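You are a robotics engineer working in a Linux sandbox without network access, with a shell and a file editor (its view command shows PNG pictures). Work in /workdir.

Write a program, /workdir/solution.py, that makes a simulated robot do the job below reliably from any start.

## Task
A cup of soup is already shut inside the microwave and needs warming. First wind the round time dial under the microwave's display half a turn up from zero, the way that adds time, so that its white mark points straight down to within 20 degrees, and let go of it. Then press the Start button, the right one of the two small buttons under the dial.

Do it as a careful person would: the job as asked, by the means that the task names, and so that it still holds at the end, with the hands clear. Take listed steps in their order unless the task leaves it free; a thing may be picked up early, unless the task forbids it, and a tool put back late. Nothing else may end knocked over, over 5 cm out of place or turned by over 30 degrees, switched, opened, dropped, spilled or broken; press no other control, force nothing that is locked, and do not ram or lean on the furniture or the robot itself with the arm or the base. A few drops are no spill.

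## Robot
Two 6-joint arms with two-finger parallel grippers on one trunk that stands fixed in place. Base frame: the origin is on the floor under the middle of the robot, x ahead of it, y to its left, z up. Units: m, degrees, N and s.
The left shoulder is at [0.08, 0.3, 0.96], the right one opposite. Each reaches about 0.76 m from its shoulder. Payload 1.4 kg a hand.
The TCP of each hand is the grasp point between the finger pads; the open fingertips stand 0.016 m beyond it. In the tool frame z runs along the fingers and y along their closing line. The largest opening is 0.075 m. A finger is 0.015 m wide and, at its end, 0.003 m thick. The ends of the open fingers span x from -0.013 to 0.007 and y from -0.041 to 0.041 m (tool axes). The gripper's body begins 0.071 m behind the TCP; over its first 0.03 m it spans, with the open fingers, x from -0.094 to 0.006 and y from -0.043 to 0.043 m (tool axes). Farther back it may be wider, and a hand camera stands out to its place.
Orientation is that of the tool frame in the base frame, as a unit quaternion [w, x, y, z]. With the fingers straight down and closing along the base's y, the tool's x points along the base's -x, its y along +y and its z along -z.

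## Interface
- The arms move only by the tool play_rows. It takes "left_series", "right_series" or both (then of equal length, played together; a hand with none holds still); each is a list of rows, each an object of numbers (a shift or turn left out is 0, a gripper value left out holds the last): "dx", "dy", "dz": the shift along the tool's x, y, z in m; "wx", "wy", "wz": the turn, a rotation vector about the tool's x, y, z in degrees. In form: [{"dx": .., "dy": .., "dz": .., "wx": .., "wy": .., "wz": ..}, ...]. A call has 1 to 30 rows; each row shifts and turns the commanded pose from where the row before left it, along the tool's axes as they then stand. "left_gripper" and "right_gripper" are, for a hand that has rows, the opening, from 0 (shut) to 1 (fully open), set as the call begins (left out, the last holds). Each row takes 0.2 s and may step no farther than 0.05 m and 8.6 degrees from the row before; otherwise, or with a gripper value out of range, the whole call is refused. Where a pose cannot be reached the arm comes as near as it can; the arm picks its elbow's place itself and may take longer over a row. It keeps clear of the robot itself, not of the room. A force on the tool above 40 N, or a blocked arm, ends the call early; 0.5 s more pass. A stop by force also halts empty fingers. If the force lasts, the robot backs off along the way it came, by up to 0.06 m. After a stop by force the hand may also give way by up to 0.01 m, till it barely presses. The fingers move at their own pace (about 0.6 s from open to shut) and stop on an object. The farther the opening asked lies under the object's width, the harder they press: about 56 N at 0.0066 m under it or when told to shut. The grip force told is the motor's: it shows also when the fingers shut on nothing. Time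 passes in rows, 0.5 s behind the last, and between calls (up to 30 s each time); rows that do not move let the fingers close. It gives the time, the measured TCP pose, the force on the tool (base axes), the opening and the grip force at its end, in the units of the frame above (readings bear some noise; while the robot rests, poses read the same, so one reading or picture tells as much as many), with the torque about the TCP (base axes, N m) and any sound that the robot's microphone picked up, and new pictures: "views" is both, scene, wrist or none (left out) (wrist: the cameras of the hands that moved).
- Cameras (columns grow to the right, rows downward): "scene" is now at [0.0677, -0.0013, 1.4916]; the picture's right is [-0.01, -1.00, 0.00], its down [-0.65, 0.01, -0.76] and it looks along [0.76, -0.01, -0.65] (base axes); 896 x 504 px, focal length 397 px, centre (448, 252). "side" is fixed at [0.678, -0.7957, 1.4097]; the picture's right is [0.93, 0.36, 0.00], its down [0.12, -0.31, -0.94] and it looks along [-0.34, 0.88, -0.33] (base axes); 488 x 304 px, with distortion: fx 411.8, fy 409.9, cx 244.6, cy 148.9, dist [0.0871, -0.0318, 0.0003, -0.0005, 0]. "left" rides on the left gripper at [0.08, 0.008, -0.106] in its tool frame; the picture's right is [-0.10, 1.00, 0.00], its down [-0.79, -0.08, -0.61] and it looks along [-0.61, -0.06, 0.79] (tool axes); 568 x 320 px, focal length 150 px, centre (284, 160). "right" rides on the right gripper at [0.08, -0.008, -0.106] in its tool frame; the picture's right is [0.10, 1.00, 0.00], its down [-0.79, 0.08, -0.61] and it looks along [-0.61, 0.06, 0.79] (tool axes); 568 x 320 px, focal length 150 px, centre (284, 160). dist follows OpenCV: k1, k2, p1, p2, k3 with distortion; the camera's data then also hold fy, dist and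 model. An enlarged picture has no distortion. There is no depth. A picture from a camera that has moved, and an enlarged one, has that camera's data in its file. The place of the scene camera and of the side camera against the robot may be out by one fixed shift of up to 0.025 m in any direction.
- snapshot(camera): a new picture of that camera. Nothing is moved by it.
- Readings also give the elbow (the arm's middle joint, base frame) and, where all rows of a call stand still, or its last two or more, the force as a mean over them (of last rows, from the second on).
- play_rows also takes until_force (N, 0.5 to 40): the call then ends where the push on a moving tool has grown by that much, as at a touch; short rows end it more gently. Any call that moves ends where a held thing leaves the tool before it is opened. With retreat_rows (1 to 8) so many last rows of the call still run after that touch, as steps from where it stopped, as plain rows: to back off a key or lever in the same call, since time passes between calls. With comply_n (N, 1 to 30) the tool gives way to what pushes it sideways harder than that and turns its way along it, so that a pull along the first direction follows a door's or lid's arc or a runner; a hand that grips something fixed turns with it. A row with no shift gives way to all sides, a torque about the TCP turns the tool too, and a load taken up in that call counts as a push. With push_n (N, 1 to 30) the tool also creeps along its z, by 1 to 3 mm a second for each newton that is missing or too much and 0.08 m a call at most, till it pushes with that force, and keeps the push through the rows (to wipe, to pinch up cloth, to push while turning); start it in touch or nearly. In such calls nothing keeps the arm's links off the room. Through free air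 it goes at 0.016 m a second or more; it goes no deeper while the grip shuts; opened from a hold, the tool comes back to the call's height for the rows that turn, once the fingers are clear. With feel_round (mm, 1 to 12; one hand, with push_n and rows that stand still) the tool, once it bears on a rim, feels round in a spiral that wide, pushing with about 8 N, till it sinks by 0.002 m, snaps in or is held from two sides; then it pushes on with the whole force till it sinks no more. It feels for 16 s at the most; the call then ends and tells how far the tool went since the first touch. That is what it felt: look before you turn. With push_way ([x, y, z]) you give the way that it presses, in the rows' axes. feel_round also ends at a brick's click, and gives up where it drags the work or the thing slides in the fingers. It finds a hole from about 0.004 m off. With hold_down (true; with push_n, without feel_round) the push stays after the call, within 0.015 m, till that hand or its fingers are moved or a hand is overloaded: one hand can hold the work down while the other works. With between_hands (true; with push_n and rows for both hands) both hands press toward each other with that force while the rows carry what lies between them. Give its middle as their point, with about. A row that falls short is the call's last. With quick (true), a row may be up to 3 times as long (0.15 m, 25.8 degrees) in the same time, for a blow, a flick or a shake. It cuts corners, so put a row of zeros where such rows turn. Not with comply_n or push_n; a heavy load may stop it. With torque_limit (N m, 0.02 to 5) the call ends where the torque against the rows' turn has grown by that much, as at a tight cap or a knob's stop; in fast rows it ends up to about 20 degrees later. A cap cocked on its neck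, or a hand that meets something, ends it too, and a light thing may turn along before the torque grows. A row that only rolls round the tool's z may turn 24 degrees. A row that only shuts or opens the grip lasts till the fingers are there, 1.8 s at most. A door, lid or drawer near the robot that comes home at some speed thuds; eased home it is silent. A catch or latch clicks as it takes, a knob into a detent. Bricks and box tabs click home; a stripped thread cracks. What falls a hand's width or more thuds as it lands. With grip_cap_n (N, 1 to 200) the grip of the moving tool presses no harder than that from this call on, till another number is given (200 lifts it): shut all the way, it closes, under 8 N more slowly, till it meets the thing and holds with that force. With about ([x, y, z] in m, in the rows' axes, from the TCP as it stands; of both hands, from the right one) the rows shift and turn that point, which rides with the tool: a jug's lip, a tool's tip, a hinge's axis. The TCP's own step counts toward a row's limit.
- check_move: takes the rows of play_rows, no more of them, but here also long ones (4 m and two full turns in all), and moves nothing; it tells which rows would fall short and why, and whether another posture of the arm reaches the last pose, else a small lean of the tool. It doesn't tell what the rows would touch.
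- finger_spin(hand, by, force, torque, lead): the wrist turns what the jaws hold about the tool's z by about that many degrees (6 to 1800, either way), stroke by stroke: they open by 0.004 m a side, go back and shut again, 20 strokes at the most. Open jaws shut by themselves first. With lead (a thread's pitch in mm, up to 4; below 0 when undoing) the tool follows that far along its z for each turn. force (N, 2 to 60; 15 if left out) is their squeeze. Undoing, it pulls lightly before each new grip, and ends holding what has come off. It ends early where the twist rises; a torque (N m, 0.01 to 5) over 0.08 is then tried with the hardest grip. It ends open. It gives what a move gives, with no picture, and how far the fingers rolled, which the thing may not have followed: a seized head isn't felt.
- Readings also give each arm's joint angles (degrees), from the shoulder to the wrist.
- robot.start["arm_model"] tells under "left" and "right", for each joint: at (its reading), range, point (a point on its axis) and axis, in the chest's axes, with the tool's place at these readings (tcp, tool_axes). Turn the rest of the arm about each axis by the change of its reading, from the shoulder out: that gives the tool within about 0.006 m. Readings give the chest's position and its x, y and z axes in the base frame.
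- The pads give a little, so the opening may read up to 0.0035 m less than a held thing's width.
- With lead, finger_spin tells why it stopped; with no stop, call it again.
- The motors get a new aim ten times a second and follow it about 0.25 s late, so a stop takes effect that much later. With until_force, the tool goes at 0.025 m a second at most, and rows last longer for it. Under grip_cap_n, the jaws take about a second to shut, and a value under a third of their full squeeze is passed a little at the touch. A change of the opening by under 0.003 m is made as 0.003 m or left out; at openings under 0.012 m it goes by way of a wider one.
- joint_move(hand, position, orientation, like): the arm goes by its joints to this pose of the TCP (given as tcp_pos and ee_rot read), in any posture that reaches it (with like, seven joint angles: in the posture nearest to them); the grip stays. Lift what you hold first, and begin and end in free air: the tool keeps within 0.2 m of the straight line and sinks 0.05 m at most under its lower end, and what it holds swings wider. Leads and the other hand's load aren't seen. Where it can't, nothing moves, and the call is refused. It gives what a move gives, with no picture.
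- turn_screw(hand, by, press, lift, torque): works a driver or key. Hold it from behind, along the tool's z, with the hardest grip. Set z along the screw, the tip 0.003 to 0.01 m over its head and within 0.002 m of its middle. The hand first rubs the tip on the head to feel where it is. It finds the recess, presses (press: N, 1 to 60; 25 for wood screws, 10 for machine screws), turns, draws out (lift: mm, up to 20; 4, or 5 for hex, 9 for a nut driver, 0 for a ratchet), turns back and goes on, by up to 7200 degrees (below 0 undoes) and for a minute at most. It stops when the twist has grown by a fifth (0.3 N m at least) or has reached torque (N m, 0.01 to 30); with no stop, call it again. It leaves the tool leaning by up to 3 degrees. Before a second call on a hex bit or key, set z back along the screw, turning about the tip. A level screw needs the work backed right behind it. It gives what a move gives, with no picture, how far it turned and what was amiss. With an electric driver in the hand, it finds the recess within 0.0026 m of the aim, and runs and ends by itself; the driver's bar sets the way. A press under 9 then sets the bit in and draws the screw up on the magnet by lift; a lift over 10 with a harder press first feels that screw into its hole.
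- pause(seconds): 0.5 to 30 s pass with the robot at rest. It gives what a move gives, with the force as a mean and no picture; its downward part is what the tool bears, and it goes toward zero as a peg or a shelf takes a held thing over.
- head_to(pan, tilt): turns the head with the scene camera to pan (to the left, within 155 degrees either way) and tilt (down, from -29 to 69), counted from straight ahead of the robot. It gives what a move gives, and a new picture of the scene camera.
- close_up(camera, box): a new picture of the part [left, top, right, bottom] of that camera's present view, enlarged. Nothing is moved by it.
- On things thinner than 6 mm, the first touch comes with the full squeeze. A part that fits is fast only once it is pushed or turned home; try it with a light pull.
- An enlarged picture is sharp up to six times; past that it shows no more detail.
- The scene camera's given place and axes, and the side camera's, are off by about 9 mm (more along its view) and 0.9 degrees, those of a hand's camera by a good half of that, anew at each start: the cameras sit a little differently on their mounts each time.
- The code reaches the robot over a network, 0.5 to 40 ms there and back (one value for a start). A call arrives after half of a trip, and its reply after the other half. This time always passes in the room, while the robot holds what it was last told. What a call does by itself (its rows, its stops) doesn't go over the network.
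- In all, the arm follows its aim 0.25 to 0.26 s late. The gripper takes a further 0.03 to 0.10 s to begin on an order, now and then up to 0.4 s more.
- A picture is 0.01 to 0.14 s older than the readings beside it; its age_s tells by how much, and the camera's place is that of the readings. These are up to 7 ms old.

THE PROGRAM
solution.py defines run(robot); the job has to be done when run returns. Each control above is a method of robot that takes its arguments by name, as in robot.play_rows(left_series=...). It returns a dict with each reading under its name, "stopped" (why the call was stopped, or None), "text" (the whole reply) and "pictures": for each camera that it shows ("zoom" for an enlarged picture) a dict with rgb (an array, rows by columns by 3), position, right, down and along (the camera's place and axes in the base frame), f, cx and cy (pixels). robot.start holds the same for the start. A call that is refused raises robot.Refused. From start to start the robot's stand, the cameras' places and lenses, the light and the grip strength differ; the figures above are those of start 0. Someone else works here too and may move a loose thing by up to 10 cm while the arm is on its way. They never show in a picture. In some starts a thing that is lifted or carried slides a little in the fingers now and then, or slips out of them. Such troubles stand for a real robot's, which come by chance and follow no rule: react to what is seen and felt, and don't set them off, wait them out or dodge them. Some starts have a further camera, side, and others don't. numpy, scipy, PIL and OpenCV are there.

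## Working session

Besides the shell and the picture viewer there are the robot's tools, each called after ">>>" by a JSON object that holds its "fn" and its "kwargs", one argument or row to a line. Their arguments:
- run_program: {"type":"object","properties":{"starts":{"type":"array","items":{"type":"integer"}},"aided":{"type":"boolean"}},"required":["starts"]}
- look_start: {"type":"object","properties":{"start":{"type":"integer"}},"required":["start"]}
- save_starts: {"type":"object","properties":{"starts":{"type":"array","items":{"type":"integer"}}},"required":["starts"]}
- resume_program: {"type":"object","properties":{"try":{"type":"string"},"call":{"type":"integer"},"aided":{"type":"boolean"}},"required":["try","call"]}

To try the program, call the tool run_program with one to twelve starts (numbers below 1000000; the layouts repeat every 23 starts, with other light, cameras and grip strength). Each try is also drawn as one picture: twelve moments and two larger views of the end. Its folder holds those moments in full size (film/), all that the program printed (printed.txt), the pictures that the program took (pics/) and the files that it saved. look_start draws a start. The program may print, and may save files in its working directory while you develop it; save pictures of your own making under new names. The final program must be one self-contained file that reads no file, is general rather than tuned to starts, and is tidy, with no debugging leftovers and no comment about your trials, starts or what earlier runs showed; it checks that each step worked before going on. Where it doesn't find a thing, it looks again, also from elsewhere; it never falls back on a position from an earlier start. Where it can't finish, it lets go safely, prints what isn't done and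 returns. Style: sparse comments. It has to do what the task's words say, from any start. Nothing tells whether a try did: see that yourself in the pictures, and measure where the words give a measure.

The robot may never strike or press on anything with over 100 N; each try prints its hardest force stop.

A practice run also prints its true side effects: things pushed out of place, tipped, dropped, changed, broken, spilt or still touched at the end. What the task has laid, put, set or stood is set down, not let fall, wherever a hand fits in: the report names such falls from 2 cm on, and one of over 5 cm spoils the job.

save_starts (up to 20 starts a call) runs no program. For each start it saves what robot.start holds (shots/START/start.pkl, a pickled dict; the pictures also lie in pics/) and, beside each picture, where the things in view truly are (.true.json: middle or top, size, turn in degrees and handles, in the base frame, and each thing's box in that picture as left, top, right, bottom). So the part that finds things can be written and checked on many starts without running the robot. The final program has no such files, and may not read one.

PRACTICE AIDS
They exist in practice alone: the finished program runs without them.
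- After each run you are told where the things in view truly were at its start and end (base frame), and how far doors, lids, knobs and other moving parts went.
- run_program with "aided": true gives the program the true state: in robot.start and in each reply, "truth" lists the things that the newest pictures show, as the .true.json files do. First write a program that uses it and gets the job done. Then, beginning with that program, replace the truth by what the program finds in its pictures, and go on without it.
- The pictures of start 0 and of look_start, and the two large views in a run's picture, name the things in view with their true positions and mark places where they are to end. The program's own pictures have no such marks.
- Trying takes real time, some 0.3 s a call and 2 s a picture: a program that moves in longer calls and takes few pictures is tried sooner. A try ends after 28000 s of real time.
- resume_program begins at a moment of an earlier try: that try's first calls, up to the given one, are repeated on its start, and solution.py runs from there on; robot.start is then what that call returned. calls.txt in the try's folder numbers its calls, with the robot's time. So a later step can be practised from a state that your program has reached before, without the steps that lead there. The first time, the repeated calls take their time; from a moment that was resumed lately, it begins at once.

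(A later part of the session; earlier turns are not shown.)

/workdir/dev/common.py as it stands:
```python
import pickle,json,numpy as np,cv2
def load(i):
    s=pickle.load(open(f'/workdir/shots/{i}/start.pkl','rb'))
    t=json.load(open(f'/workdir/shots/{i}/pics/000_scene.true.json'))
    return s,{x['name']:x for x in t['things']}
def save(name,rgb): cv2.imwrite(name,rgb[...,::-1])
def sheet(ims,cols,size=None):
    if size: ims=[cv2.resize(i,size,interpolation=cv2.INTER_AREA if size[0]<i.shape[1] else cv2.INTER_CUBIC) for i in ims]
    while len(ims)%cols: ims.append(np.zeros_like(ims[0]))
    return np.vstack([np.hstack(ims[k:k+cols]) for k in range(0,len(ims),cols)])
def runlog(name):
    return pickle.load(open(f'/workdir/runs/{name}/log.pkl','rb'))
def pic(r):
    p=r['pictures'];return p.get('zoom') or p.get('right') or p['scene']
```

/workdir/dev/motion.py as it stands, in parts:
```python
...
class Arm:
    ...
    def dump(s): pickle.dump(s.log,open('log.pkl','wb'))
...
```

View /workdir/dev/z.png

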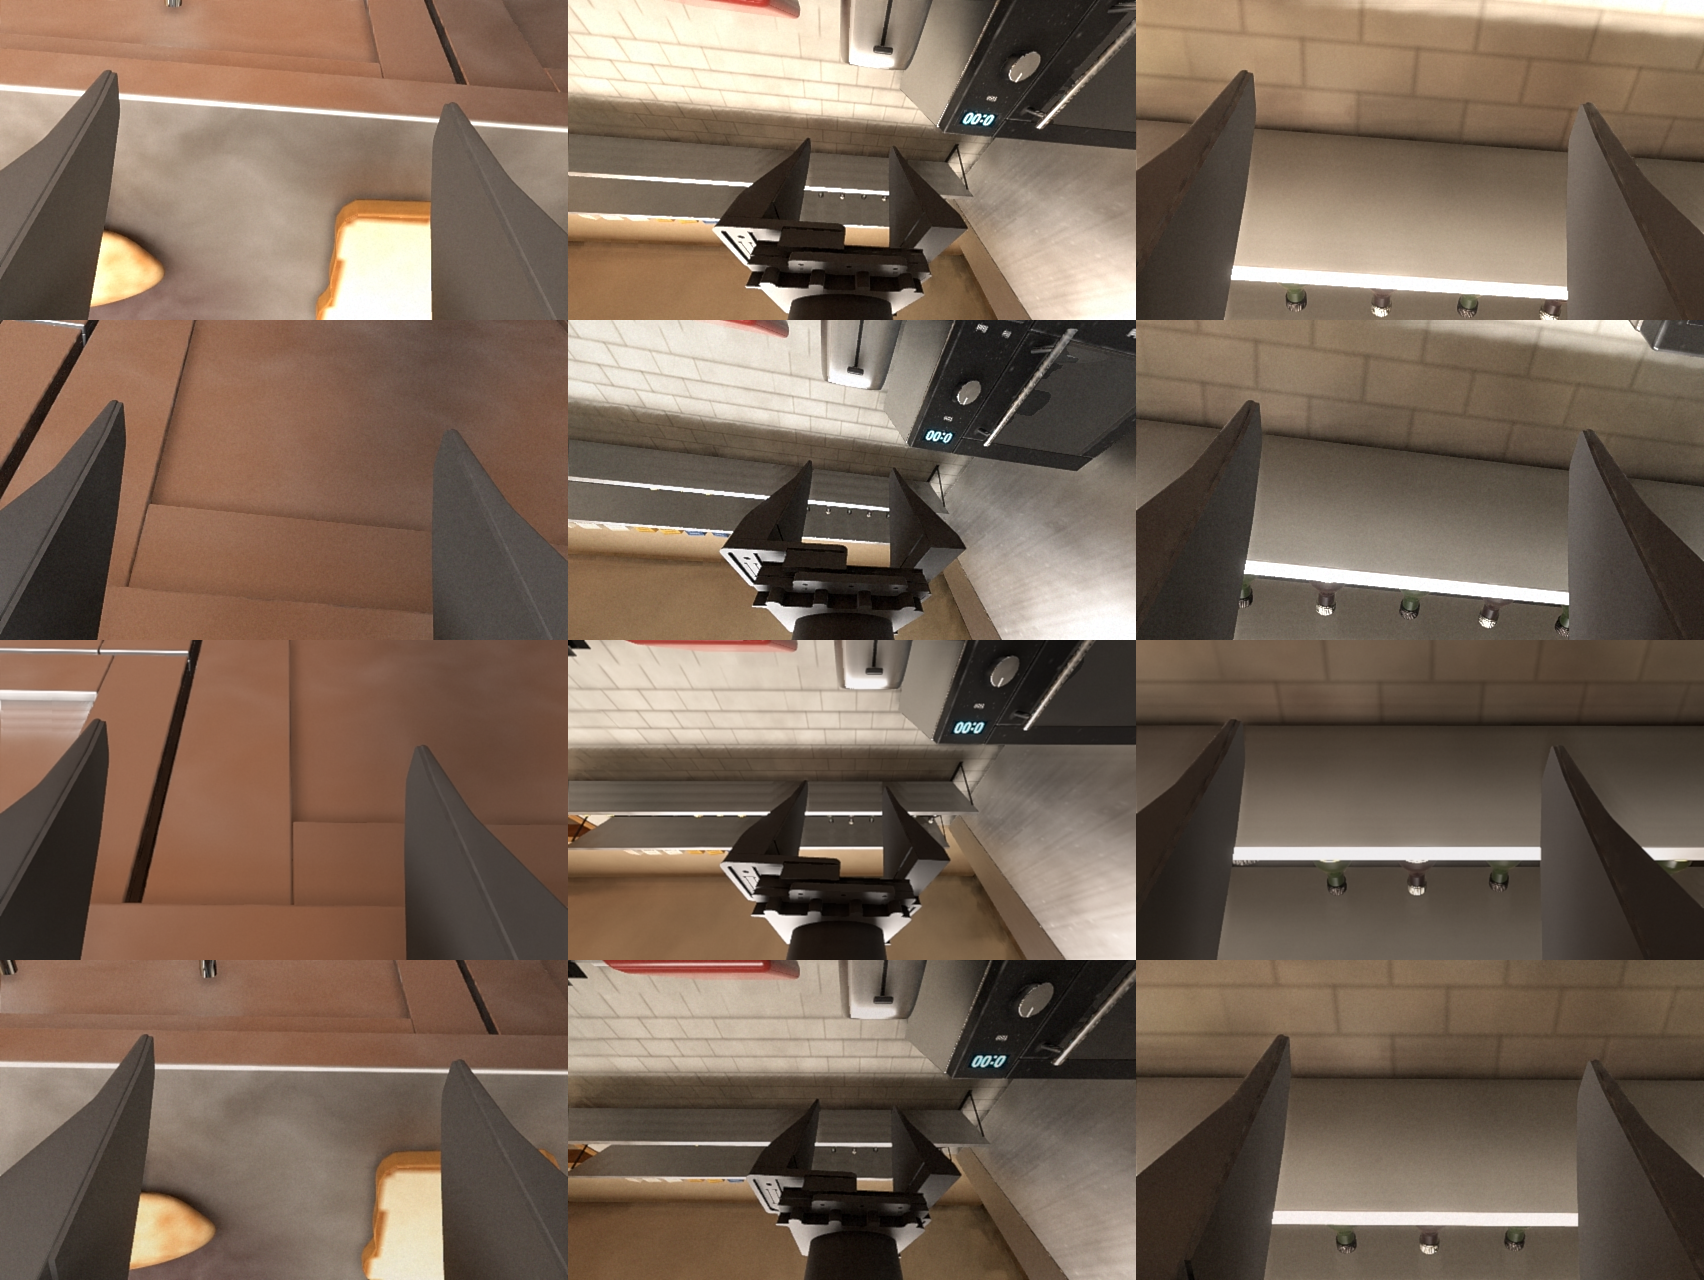

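View /workdir/dev/z2.png

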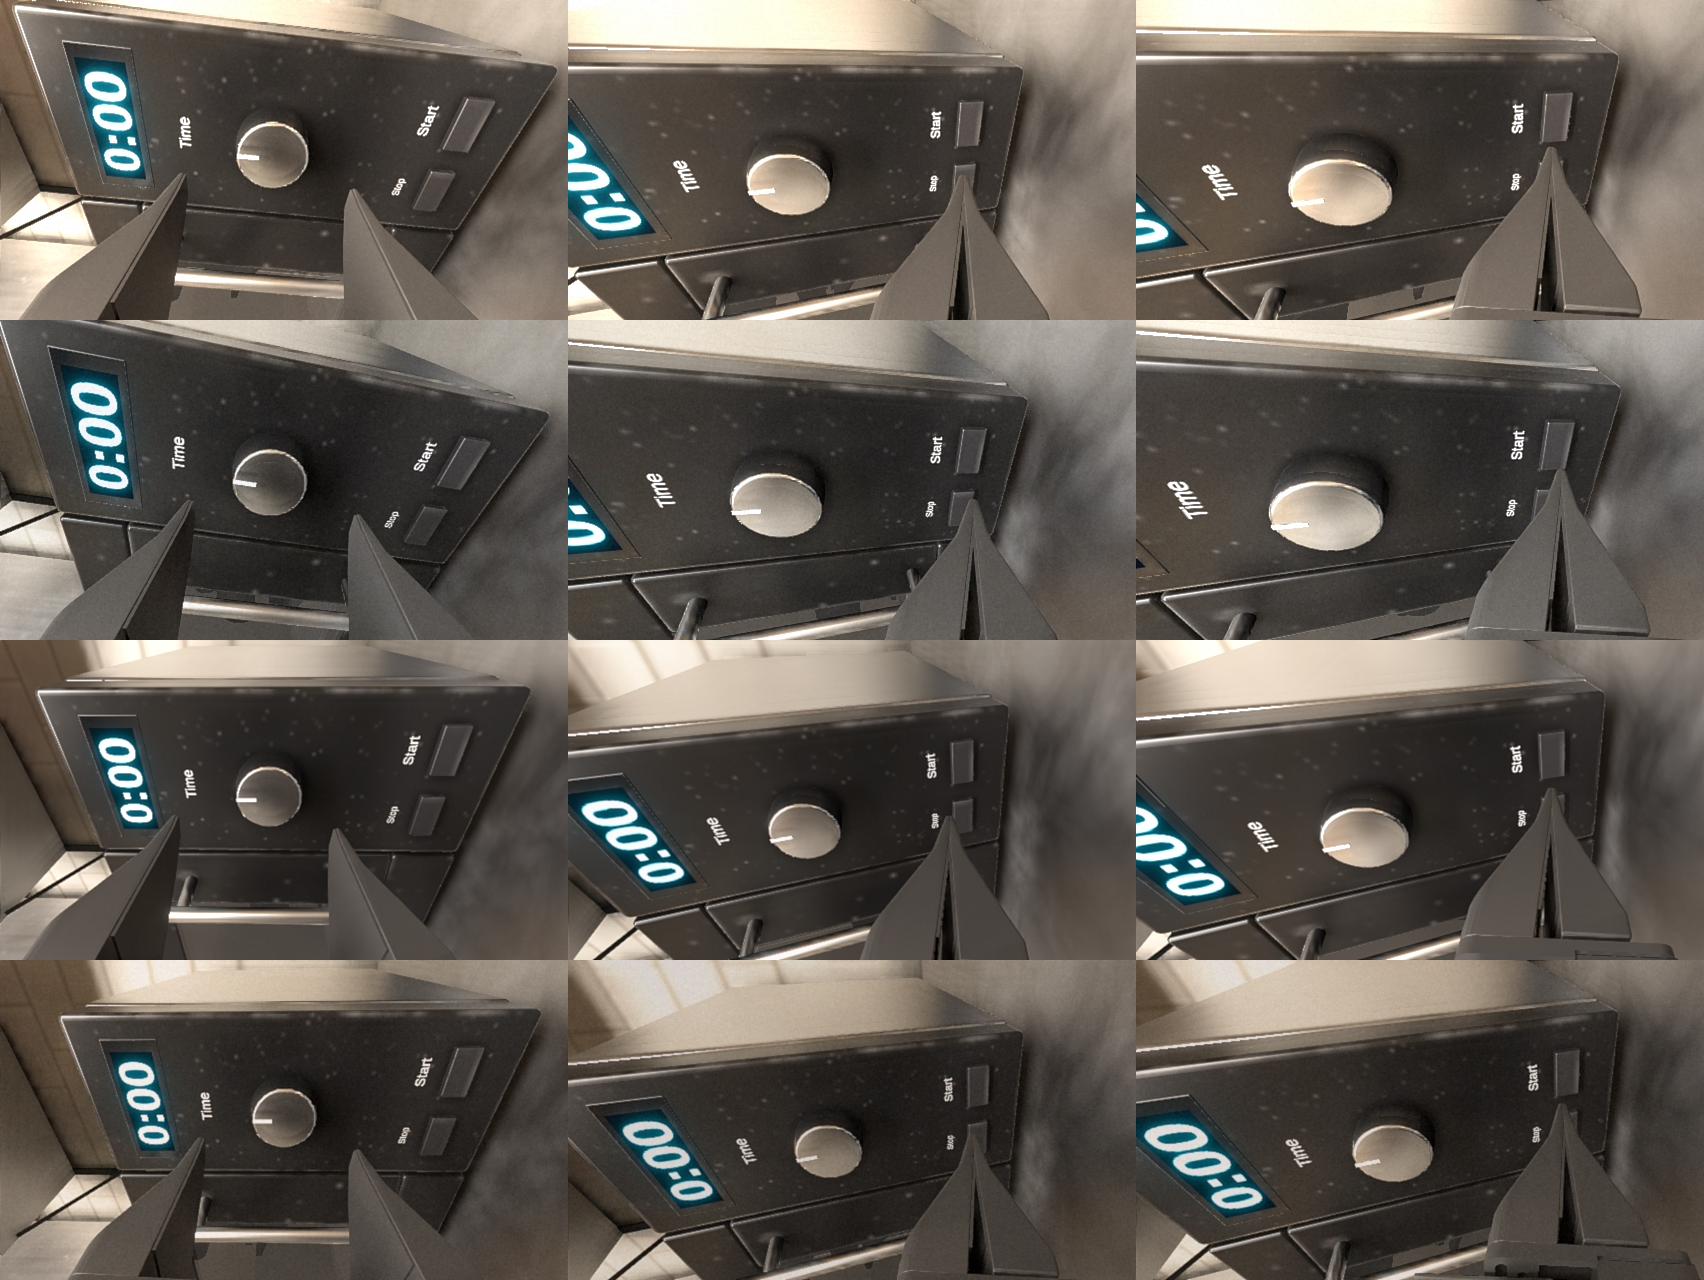

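```bash
cd /workdir/dev; cat > b.py <<'E'
from common import *
def rectify(p,O,res=.00025,ur=(-.07,.07),vr=(-.13,.13)):
    u=np.arange(*ur,res);v=np.arange(*vr,res)
    U,V=np.meshgrid(u,v)
    P=np.stack([0*U,-U,-V],-1)+O-p['position']
    z=P@p['along']
    return cv2.remap(p['rgb'],(p['cx']+p['f']*(P@p['right'])/z-.5).astype('f4'),(p['cy']+p['f']*(P@p['down'])/z-.5).astype('f4'),cv2.INTER_CUBIC)
ims=[]
for i,k in ((1,'scene_zoom'),(2,'scene_zoom'),(1,'z0.1_-90'),(2,'z0.1_-90')):
    L=dict(runlog(f'004_start{i}'));T={t['name']:t for t in L['start']['truth']}
    im=rectify(pic(L[k]),np.array(T['microwave time dial']['pivot']),res=.0003,ur=(-.07,.07),vr=(-.15,.15))
    ims.append(im)
save('z.png',np.hstack(ims))
print({load(i)[0]['pictures']['right']['f'] for i in range(40)})
E
python3 b.py
```

```text
{150.1}
```

View /workdir/dev/z.png

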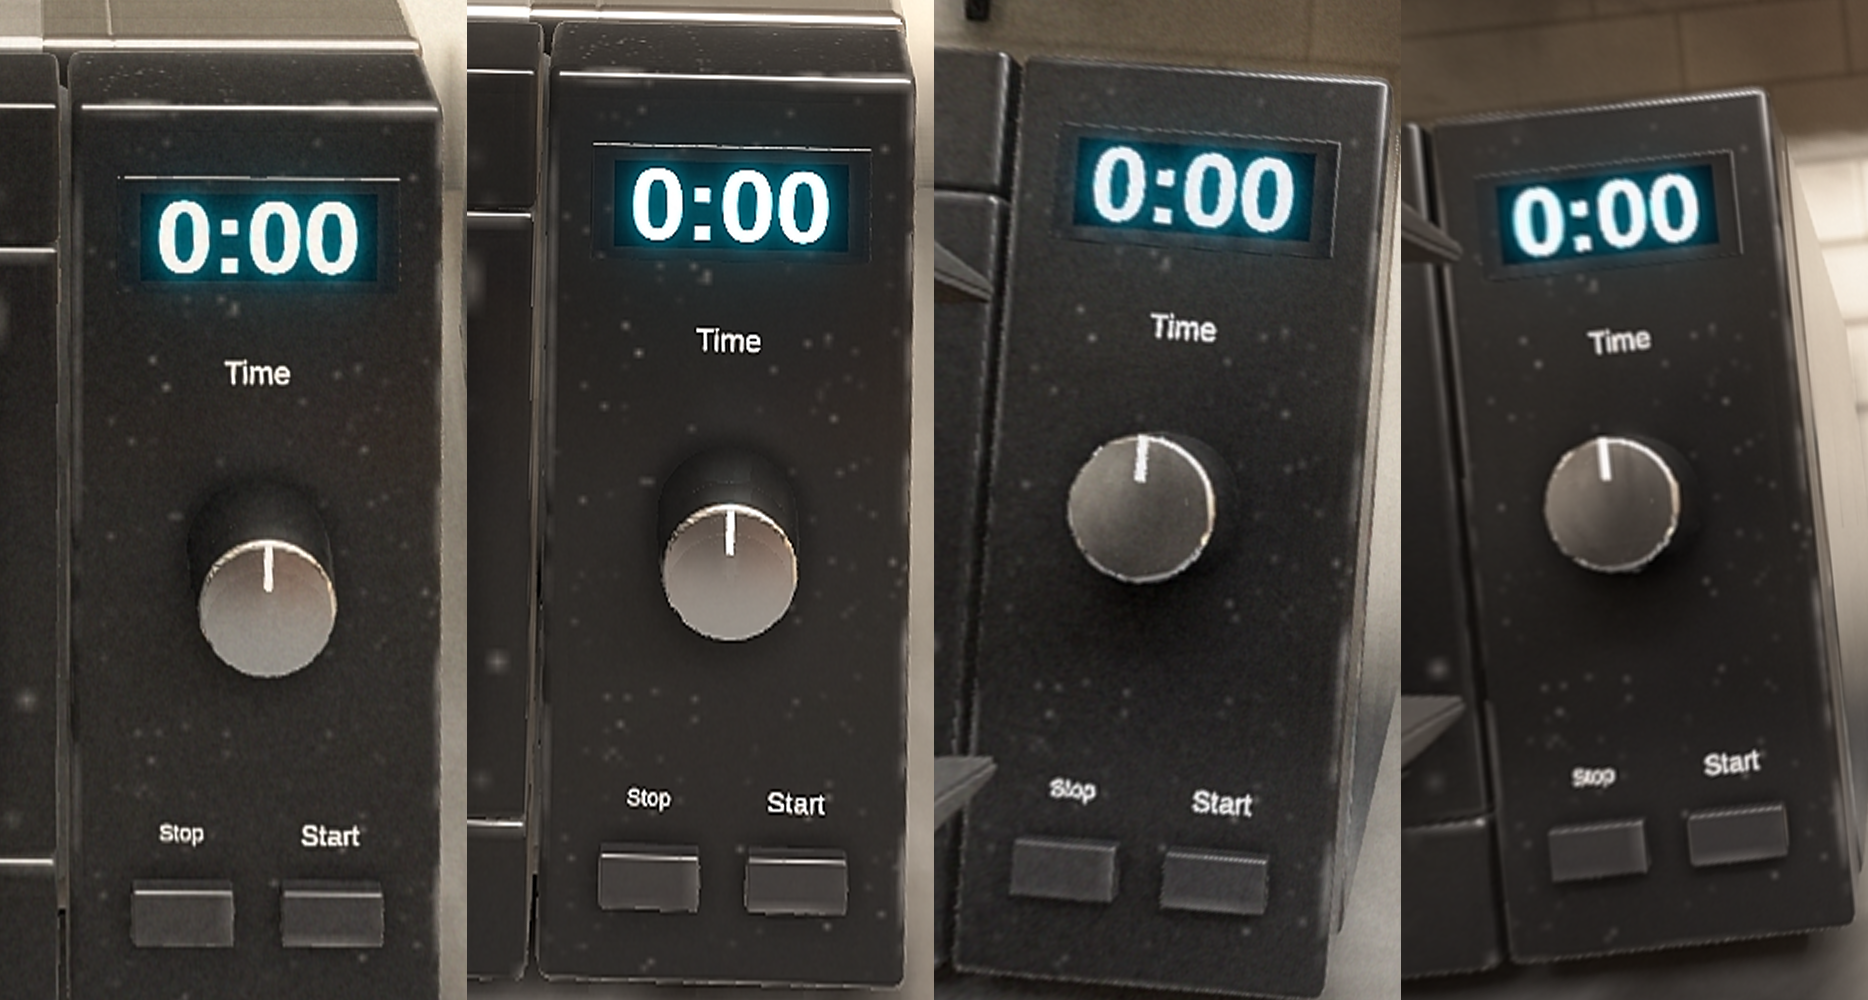

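```bash
cd /workdir/dev; cat > vis.py <<'E'
import cv2
import numpy as np
from scipy.optimize import least_squares
from scipy.spatial.transform import Rotation

# The control panel's own frame: origin where the dial's axis meets it, x inward, y left, z up.
DIAL_FACE = np.array([-0.022, 0.0, 0.0])
DIAL_RADIUS = 0.019
START_FACE = np.array([-0.004, -0.022, -0.108])
DISPLAY_WIDTH = 0.07
PRINT = {  # middle, half width and half height of the white lettering
    "digits": (np.array([0.0, 0.0, 0.093]), 0.031, 0.012),
    "Time": (np.array([0.0, 0.0, 0.052]), 0.010, 0.004),
    "Stop": (np.array([0.0, 0.022, -0.085]), 0.007, 0.0035),
    "Start": (np.array([0.0, -0.022, -0.0865]), 0.009, 0.004),
}
FINE = 0.00025


def turn(degrees):
    return Rotation.from_rotvec(degrees, degrees=True).as_matrix()


def turn_of(rot):
    return Rotation.from_matrix(rot).as_rotvec(degrees=True)


def unit(v):
    return v / np.linalg.norm(v)


class Pose:
    def __init__(self, pos, rot):
        self.pos, self.rot = np.array(pos, float), np.array(rot, float)

    def out(self, points):
        return np.asarray(points) @ self.rot.T + self.pos

    def into(self, points):
        return (np.asarray(points) - self.pos) @ self.rot


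class View:
    def __init__(self, picture, shift=0.0):
        self.rgb = picture["rgb"]
        axes = np.array([picture["right"], picture["down"], picture["along"]]).T
        self.camera = Pose(picture["position"] + shift, Rotation.from_matrix(axes).as_matrix())
        self.f = picture["f"]
        self.centre = np.array([picture["cx"], picture["cy"]]) - 0.5
        self.size = np.array(self.rgb.shape[1::-1])

    def pixel(self, points):
        p = self.camera.into(points)
        return self.centre + self.f * p[..., :2] / np.maximum(p[..., 2:], 1e-3)

    def ray(self, pixel):
        return self.camera.rot @ unit(np.append(pixel - self.centre, self.f))

    def sample(self, points):
        at = self.pixel(points).astype(np.float32)
        return cv2.remap(self.rgb, at, None, cv2.INTER_CUBIC).astype(np.float32)

    def shows(self, points):
        at = self.pixel(points)
        return bool(np.all(at >= 0) and np.all(at < self.size))


def patch(middle, half_y, half_z, step):
    """Panel points of an upright picture round middle."""
    z, y = np.meshgrid(-np.arange(-half_z, half_z, step), -np.arange(-half_y, half_y, step), indexing="ij")
    return middle + np.stack([np.zeros_like(y), y, z], -1)


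def strokes(flat, width, step):
    """How far white strokes thinner than width stand out."""
    white = cv2.GaussianBlur(flat.min(-1), (0, 0), 0.0003 / step)
    return cv2.morphologyEx(white, cv2.MORPH_TOPHAT, np.ones((int(width / step) | 1,) * 2, np.uint8))


def displays(view):
    """Middle and width in pixels of teal glows round white digits, the strongest first."""
    rgb = cv2.GaussianBlur(view.rgb.astype(np.float32), (0, 0), 0.8)
    teal = rgb[..., 1:].min(-1) - rgb[..., 0]
    glow = ((teal > 15) & (teal > 0.35 * rgb[..., 2])).astype(np.uint8)
    glow = cv2.morphologyEx(glow, cv2.MORPH_CLOSE, np.ones((7, 7), np.uint8))
    found = []
    for outline in cv2.findContours(glow, cv2.RETR_EXTERNAL, cv2.CHAIN_APPROX_SIMPLE)[0]:
        inside = cv2.fillConvexPoly(np.zeros_like(glow), cv2.convexHull(outline), 1) > 0
        if inside.sum() < 60:
            continue
        dark, bright = np.percentile(rgb[inside, 0], [15, 93])
        if bright - dark > 60:
            middle, sides, _ = cv2.minAreaRect(outline)
            found.append((teal[inside].clip(0).sum(), np.array(middle), max(sides)))
    return [f[1:] for f in sorted(found, key=lambda f: -f[0])]


def solve_panel(view, guess, seen, error):
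    """The panel's pose from pairs of a panel point and its pixel."""
    points, pixels = (np.array(a) for a in zip(*seen))
    metres = np.linalg.norm(guess.out(points) - view.camera.pos, axis=1)[:, None] / view.f

    def pose(x):
        return Pose(guess.pos + x[:3], turn(x[3:]) @ guess.rot)

    def misfit(x):
        off = (view.pixel(pose(x).out(points)) - pixels) * metres / error
        return np.concatenate([off.ravel(), x[:3] / 0.05, x[3:] / 5.0])

    fit = least_squares(misfit, np.zeros(6), x_scale=[0.01] * 3 + [1] * 3)
    return pose(fit.x), np.abs(fit.fun[:-6]).max() * error


def match_labels(view, guess):
    """Rough pose from the three labels' pattern under a display that guess puts right."""
    step = 0.0005
    grid = patch(np.array([0.0, 0.0, -0.03]), 0.08, 0.13, step)
    ink = strokes(view.sample(guess.out(grid)), 0.003, step)
    digits, time, stop, start = (PRINT[n][0] for n in ("digits", "Time", "Stop", "Start"))

    def plane(p):
        return (p[..., 1] - digits[1]) + 1j * (p[..., 2] - digits[2])

    best, best_miss = None, 0.012
    for level in (30, 50, 80):
        words = cv2.morphologyEx((ink > level).astype(np.uint8), cv2.MORPH_CLOSE, np.ones((3, 7), np.uint8))
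        _, _, stats, middles = cv2.connectedComponentsWithStats(words)
        wide, high = stats[:, 2] * step, stats[:, 3] * step
        keep = (wide > 0.008) & (wide < 0.03) & (high > 0.003) & (high < 0.014)
        blobs = grid[middles[keep, 1].round().astype(int), middles[keep, 0].round().astype(int)]
        for blob in blobs:
            likeness = plane(blob) / plane(start)
            if not 0.7 < abs(likeness) < 1.4 or abs(np.angle(likeness, deg=True)) > 18:
                continue
            gaps = [np.abs(plane(blobs) / likeness - plane(p)) for p in (time, stop)]
            miss = max(g.min() for g in gaps)
            if miss < best_miss:
                best, best_miss = [digits, blobs[gaps[0].argmin()], blobs[gaps[1].argmin()], blob], miss
    if best is None:
        return None
    seen = zip((digits, time, stop, start), view.pixel(guess.out(best)))
    return solve_panel(view, guess, list(seen), 0.001)[0]


def lettering(view, panel, name):
    """The pixel of a word's middle, if all of it is in sight near its place."""
    middle, half_y, half_z = PRINT[name]
    grid = patch(middle, half_y + 0.0035, half_z + 0.0035, FINE)
    if not view.shows(panel.out(grid)):
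        return None
    ink = strokes(view.sample(panel.out(grid)), 0.007 if name == "digits" else 0.003, FINE)
    top = np.percentile(ink, 99)
    weight = np.clip(ink / max(top, 1) - 0.3, 0, 0.3)
    if top < 25:
        return None
    at = (grid * weight[..., None]).sum((0, 1)) / weight.sum()
    spread = np.sqrt(((grid[..., 1] - at[1]) ** 2 * weight).sum() / weight.sum())
    return view.pixel(panel.out(at)) if 0.45 < spread / half_y < 0.75 else None


def polar(middle, radii, degrees):
    """Points on the dial's face; angles count clockwise from straight up."""
    a, r = np.meshgrid(np.radians(degrees), radii, indexing="ij")
    return middle + np.stack([np.zeros_like(r), -r * np.sin(a), r * np.cos(a)], -1)


def dial_middle(view, panel):
    """The middle of the dial's face in the panel's frame, from its rim."""
    degrees, radii = np.arange(0, 360, 5), DIAL_RADIUS + np.arange(-0.004, 0.004, 0.0001)
    grid = polar(DIAL_FACE, radii, degrees)
    grey = cv2.GaussianBlur(view.sample(panel.out(grid)).mean(-1), (0, 0), sigmaX=2.5, sigmaY=0.6)
    fall = -np.gradient(np.log(grey + 20), axis=1)
    rim = grid[np.arange(len(degrees)), fall.argmax(1), 1:]
    fit = least_squares(lambda c: np.linalg.norm(rim - c[:2], axis=1) - c[2], [0, 0, DIAL_RADIUS],
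                        loss="cauchy", f_scale=0.0003, x_scale=0.001)
    dial_middle.info=(fit.x[2],np.mean(np.abs(fit.fun) < 0.0006))
    if np.mean(np.abs(fit.fun) < 0.0006) < 0.5 or abs(fit.x[2] - DIAL_RADIUS) > 0.002:
        return None
    return np.array([DIAL_FACE[0], *fit.x[:2]])


def landmarks(view, panel, names):
    seen = {n: (PRINT[n][0], lettering(view, panel, n)) for n in names}
    face = dial_middle(view, panel)
    if face is not None:
        seen["dial"] = (DIAL_FACE, view.pixel(panel.out(face)))
    return {n: pair for n, pair in seen.items() if pair[1] is not None}


def find_panel(view, guess, names=tuple(PRINT)):
    """The panel's pose in the frame that the view's camera is given in, or None."""
    digits = PRINT["digits"][0]
    reach = np.linalg.norm(guess.out(digits) - view.camera.pos)
    for pixel, _ in displays(view)[:3]:
        anchor = view.camera.pos + reach * view.ray(pixel)
        panel = match_labels(view, Pose(anchor - guess.rot @ digits, guess.rot))
        for _ in range(3):
            seen = landmarks(view, panel, names) if panel else {}
            if len(seen) < 4:
                break
            panel, miss = solve_panel(view, panel, list(seen.values()), 0.0002)
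        else:
            find_panel.info=(seen,miss)
            if miss < 0.0015:
                return panel
    return None
E
cat > c.py <<'E'
from common import *
import vis
from vis import *
np.set_printoptions(precision=1,suppress=True,linewidth=200)
obs=[]
for i in range(6):
    L=dict(runlog(f'004_start{i}'));T={t['name']:t for t in L['start']['truth']}
    g=Pose(T['microwave time dial']['pivot'],np.eye(3))
    for k in ('scene_zoom','z0.1_0','z0.1_-90','z0.05_-90','wb0.08','wb0.05'):
        v=View(pic(L[k]));find_panel.info=None
        p=find_panel(v,g)
        if p is None: print(i,k,'none',len(displays(v)),find_panel.info and find_panel.info[1]);continue
        s,m=find_panel.info
        print(i,k,(p.pos-g.pos)*1000,turn_of(p.rot),len(s),round(m*1000,2),np.round(dial_middle.info[0]*1000,1),round(dial_middle.info[1],2))
        obs.append((k,v,p,s))
pickle.dump(obs,open('obs.pkl','wb'))
E
python3 c.py
```

```text
0 scene_zoom [-15.8  -1.8  -8.6] [0.5 1.4 0.5] 5 0.46 19.9 1.0
0 z0.1_0 [ 0.3 -0.2 -8.7] [-0.3  0.3  1.6] 4 1.3 19.6 0.97
0 z0.1_-90 [-0.1 -2.8 -3.5] [-0.1  0.8  2.4] 5 1.47 19.4 1.0
0 z0.05_-90 [ 1.7 -5.  -2.7] [-0.   1.   1.9] 5 0.9 19.4 1.0
0 wb0.08 none 1 0.0018103553044132355
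0 wb0.05 none 1 None
1 scene_zoom [  8.4  -8.4 -21. ] [0.5 1.3 0.5] 5 0.65 20.1 1.0
1 z0.1_0 none 1 0.0015778062113581308
1 z0.1_-90 [-4.8 -2.6 -1.4] [ 4.4 -0.2  1.1] 5 0.78 19.5 0.99
1 z0.05_-90 [-3.7 -4.3 -0.8] [ 4.5 -0.3  0.9] 5 0.72 19.3 1.0
1 wb0.08 none 1 None
1 wb0.05 none 1 None
2 scene_zoom [ 10.   -8.3 -12.2] [1.1 1.4 0.2] 5 0.46 19.9 0.99
2 z0.1_0 none 2 None
2 z0.1_-90 none 1 0.002033200433484283
2 z0.05_-90 [15.4  2.6 -0.7] [-5.8  0.8  2.7] 5 1.18 19.4 0.99
2 wb0.08 [17.8 10.5 -5.2] [-4.9  0.3  4. ] 5 0.85 20.1 0.99
2 wb0.05 none 1 None
3 scene_zoom [ 18.9   6.5 -21.3] [-0.4  1.2  1.1] 5 0.37 19.9 1.0
3 z0.1_0 none 1 0.002481078852068299
3 z0.1_-90 none 1 0.001954826699395965
3 z0.05_-90 [ 21.5   6.2 -10.6] [-6.3  1.2  2.9] 5 1.35 19.4 0.99
3 wb0.08 none 1 0.0018320884888808064
3 wb0.05 none 2 None
4 scene_zoom [26.5  3.7 -8.9] [0.6 0.9 0.9] 5 0.77 19.9 1.0
4 z0.1_0 none 1 None
4 z0.1_-90 [ 16.3   7.6 -20.5] [-3.6  2.8  2.9] 5 0.78 19.4 1.0
4 z0.05_-90 [ 17.5   4.2 -18.8] [-3.2  3.   3. ] 5 0.6 19.3 0.96
4 wb0.08 [ 17.7   4.8 -19.5] [-2.8  2.9  3.7] 5 0.95 19.5 0.97
4 wb0.05 [ 18.4   5.5 -18.2] [-2.5  2.7  2.5] 5 0.64 19.5 0.9
5 scene_zoom [ -5.6  -8.3 -13.5] [0.4 1.4 1.3] 5 0.58 20.0 1.0
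5 z0.1_0 none 1 None
5 z0.1_-90 none 1 0.002677098089358484
5 z0.05_-90 none 1 0.001716721448125177
5 wb0.08 none 1 None
5 wb0.05 none 1 None
```

```bash
cd /workdir/dev; cat > ba.py <<'E'
from common import *
import vis
from vis import *
np.set_printoptions(precision=2,suppress=True,linewidth=200)
def gather():
    obs=[]
    for i in range(6):
        L=dict(runlog(f'004_start{i}'));T={t['name']:t for t in L['start']['truth']}
        g=Pose(T['microwave time dial']['pivot'],np.eye(3))
        for k in ('scene_zoom','z0.1_0','z0.1_-90','z0.05_-90','zb0.08','zb0.05','wb0.08'):
            v=View(pic(L[k]));find_panel.info=None
            p=find_panel(v,g)
            if find_panel.info is None and k[0]=='z' and k[1]=='b': 
                p=last;s=landmarks(v,p,['Time','Stop','Start'])
                if len(s)<4: continue
                for _ in range(2):
                    p,m=solve_panel(v,p,list(s.values()),.0002);s=landmarks(v,p,['Time','Stop','Start'])
            elif find_panel.info is None: print('none',i,k);continue
            else:
                s,m=find_panel.info
                p=solve_panel(v,g,list(s.values()),.0002)[0]
            last=p
            if k!='wb0.08' and len(s)>=4: obs.append((i,k,v,p,s))
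    return obs
names=['digits','Time','Stop','Start','dial']
for it in range(3):
    obs=gather()
    M0=np.array([PRINT[n][0] for n in names[:4]]+[DIAL_FACE])
    def model(x):
        M=M0.copy();M[0]+=x[:3];M[1,2]+=x[3];M[1,1]+=x[4];M[2,1:]+=x[5:7];M[3,1]+=x[7];M[4,0]+=x[8];return M
    def f(x):
        M=model(x[:9]/1000);r=[[(M[2,1]+M[3,1])*0, (M[0,1]-M0[0,1])*1e4]]
        for j,(i,k,v,p,s) in enumerate(obs):
            y=x[9+6*j:15+6*j];q=Pose(p.pos+y[:3]/1000,turn(y[3:])@p.rot)
            for n,(P,px) in s.items():
                W=q.out(M[names.index(n)]);r.append((v.pixel(W)-px)*np.linalg.norm(W-v.camera.pos)/v.f*1000)
            if k=='scene_zoom': r.append(turn_of(q.rot)*.15)
        return np.concatenate(r)
    r=least_squares(f,np.zeros(9+6*len(obs)),loss='soft_l1',f_scale=.2)
    M=model(r.x[:9]/1000);print(len(obs),np.sqrt(np.mean(r.fun**2)),np.abs(r.fun).max());print(M*1000)
    for n,m in zip(names[:4],M): PRINT[n][0][:]=m
    DIAL_FACE[:]=M[4]
obs=gather()
ims=[]
for k0,x in (('scene_zoom',-.004),('z0.05_-90',-.004),('z0.05_-90',DIAL_FACE[0]),('scene_zoom',DIAL_FACE[0])):
    g=patch(np.array([x,0,0]),.05,.125,.00025)
    im=np.mean([v.sample(p.out(g)) for i,k,v,p,s in obs if k==k0],0).clip(0,255)
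    im=(255*(im/255)**.7).astype('u1').copy()
    def px(y,z): return (int(round((.05-y)/.00025)),int(round((.125-z)/.00025)))
    if x==-.004:
        for y in (.022,-.022): cv2.rectangle(im,px(y+.015,-.108+.008),px(y-.015,-.108-.008),(0,255,0),1)
    else: cv2.circle(im,px(0,0),int(.019/.00025),(0,255,0),1)
    ims.append(im)
save('z.png',np.hstack(ims))
for i,k,v,p,s in obs:
    if k=='scene_zoom': print(i,turn_of(p.rot))
E
python3 ba.py
```

```text
none 1 wb0.08
none 2 z0.1_0
none 4 z0.1_0
none 5 z0.1_0
none 5 wb0.08
31 0.31516624236624713 2.735274660095679
[[  0.01  -0.    93.55]
 [  0.     1.23  52.97]
 [  0.    21.36 -86.47]
 [  0.   -22.54 -86.5 ]
 [-20.58   0.     0.  ]]
none 1 wb0.08
none 2 z0.1_0
none 3 wb0.08
none 4 z0.1_0
none 5 z0.1_0
none 5 wb0.08
31 0.31172270894240506 2.6952464038340143
[[  0.01  -0.    93.49]
 [  0.     1.22  52.95]
 [  0.    21.37 -86.46]
 [  0.   -22.53 -86.5 ]
 [-20.55   0.     0.  ]]
none 1 wb0.08
none 2 z0.1_0
none 3 wb0.08
none 4 z0.1_0
none 5 z0.1_0
none 5 wb0.08
31 0.3064589574482401 2.6713411461888543
[[ -0.01  -0.    93.55]
 [  0.     1.2   52.99]
 [  0.    21.34 -86.46]
 [  0.   -22.56 -86.5 ]
 [-20.54   0.     0.  ]]
none 1 wb0.08
none 2 z0.1_0
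none 3 wb0.08
none 4 z0.1_0
none 5 z0.1_0
none 5 wb0.08
0 [ 0.76 -0.01 -0.31]
1 [ 0.7   0.02 -0.31]
2 [ 1.4   0.   -0.67]
3 [-0.02 -0.26  0.18]
4 [ 0.84 -0.5   0.06]
5 [0.68 0.02 0.43]
```

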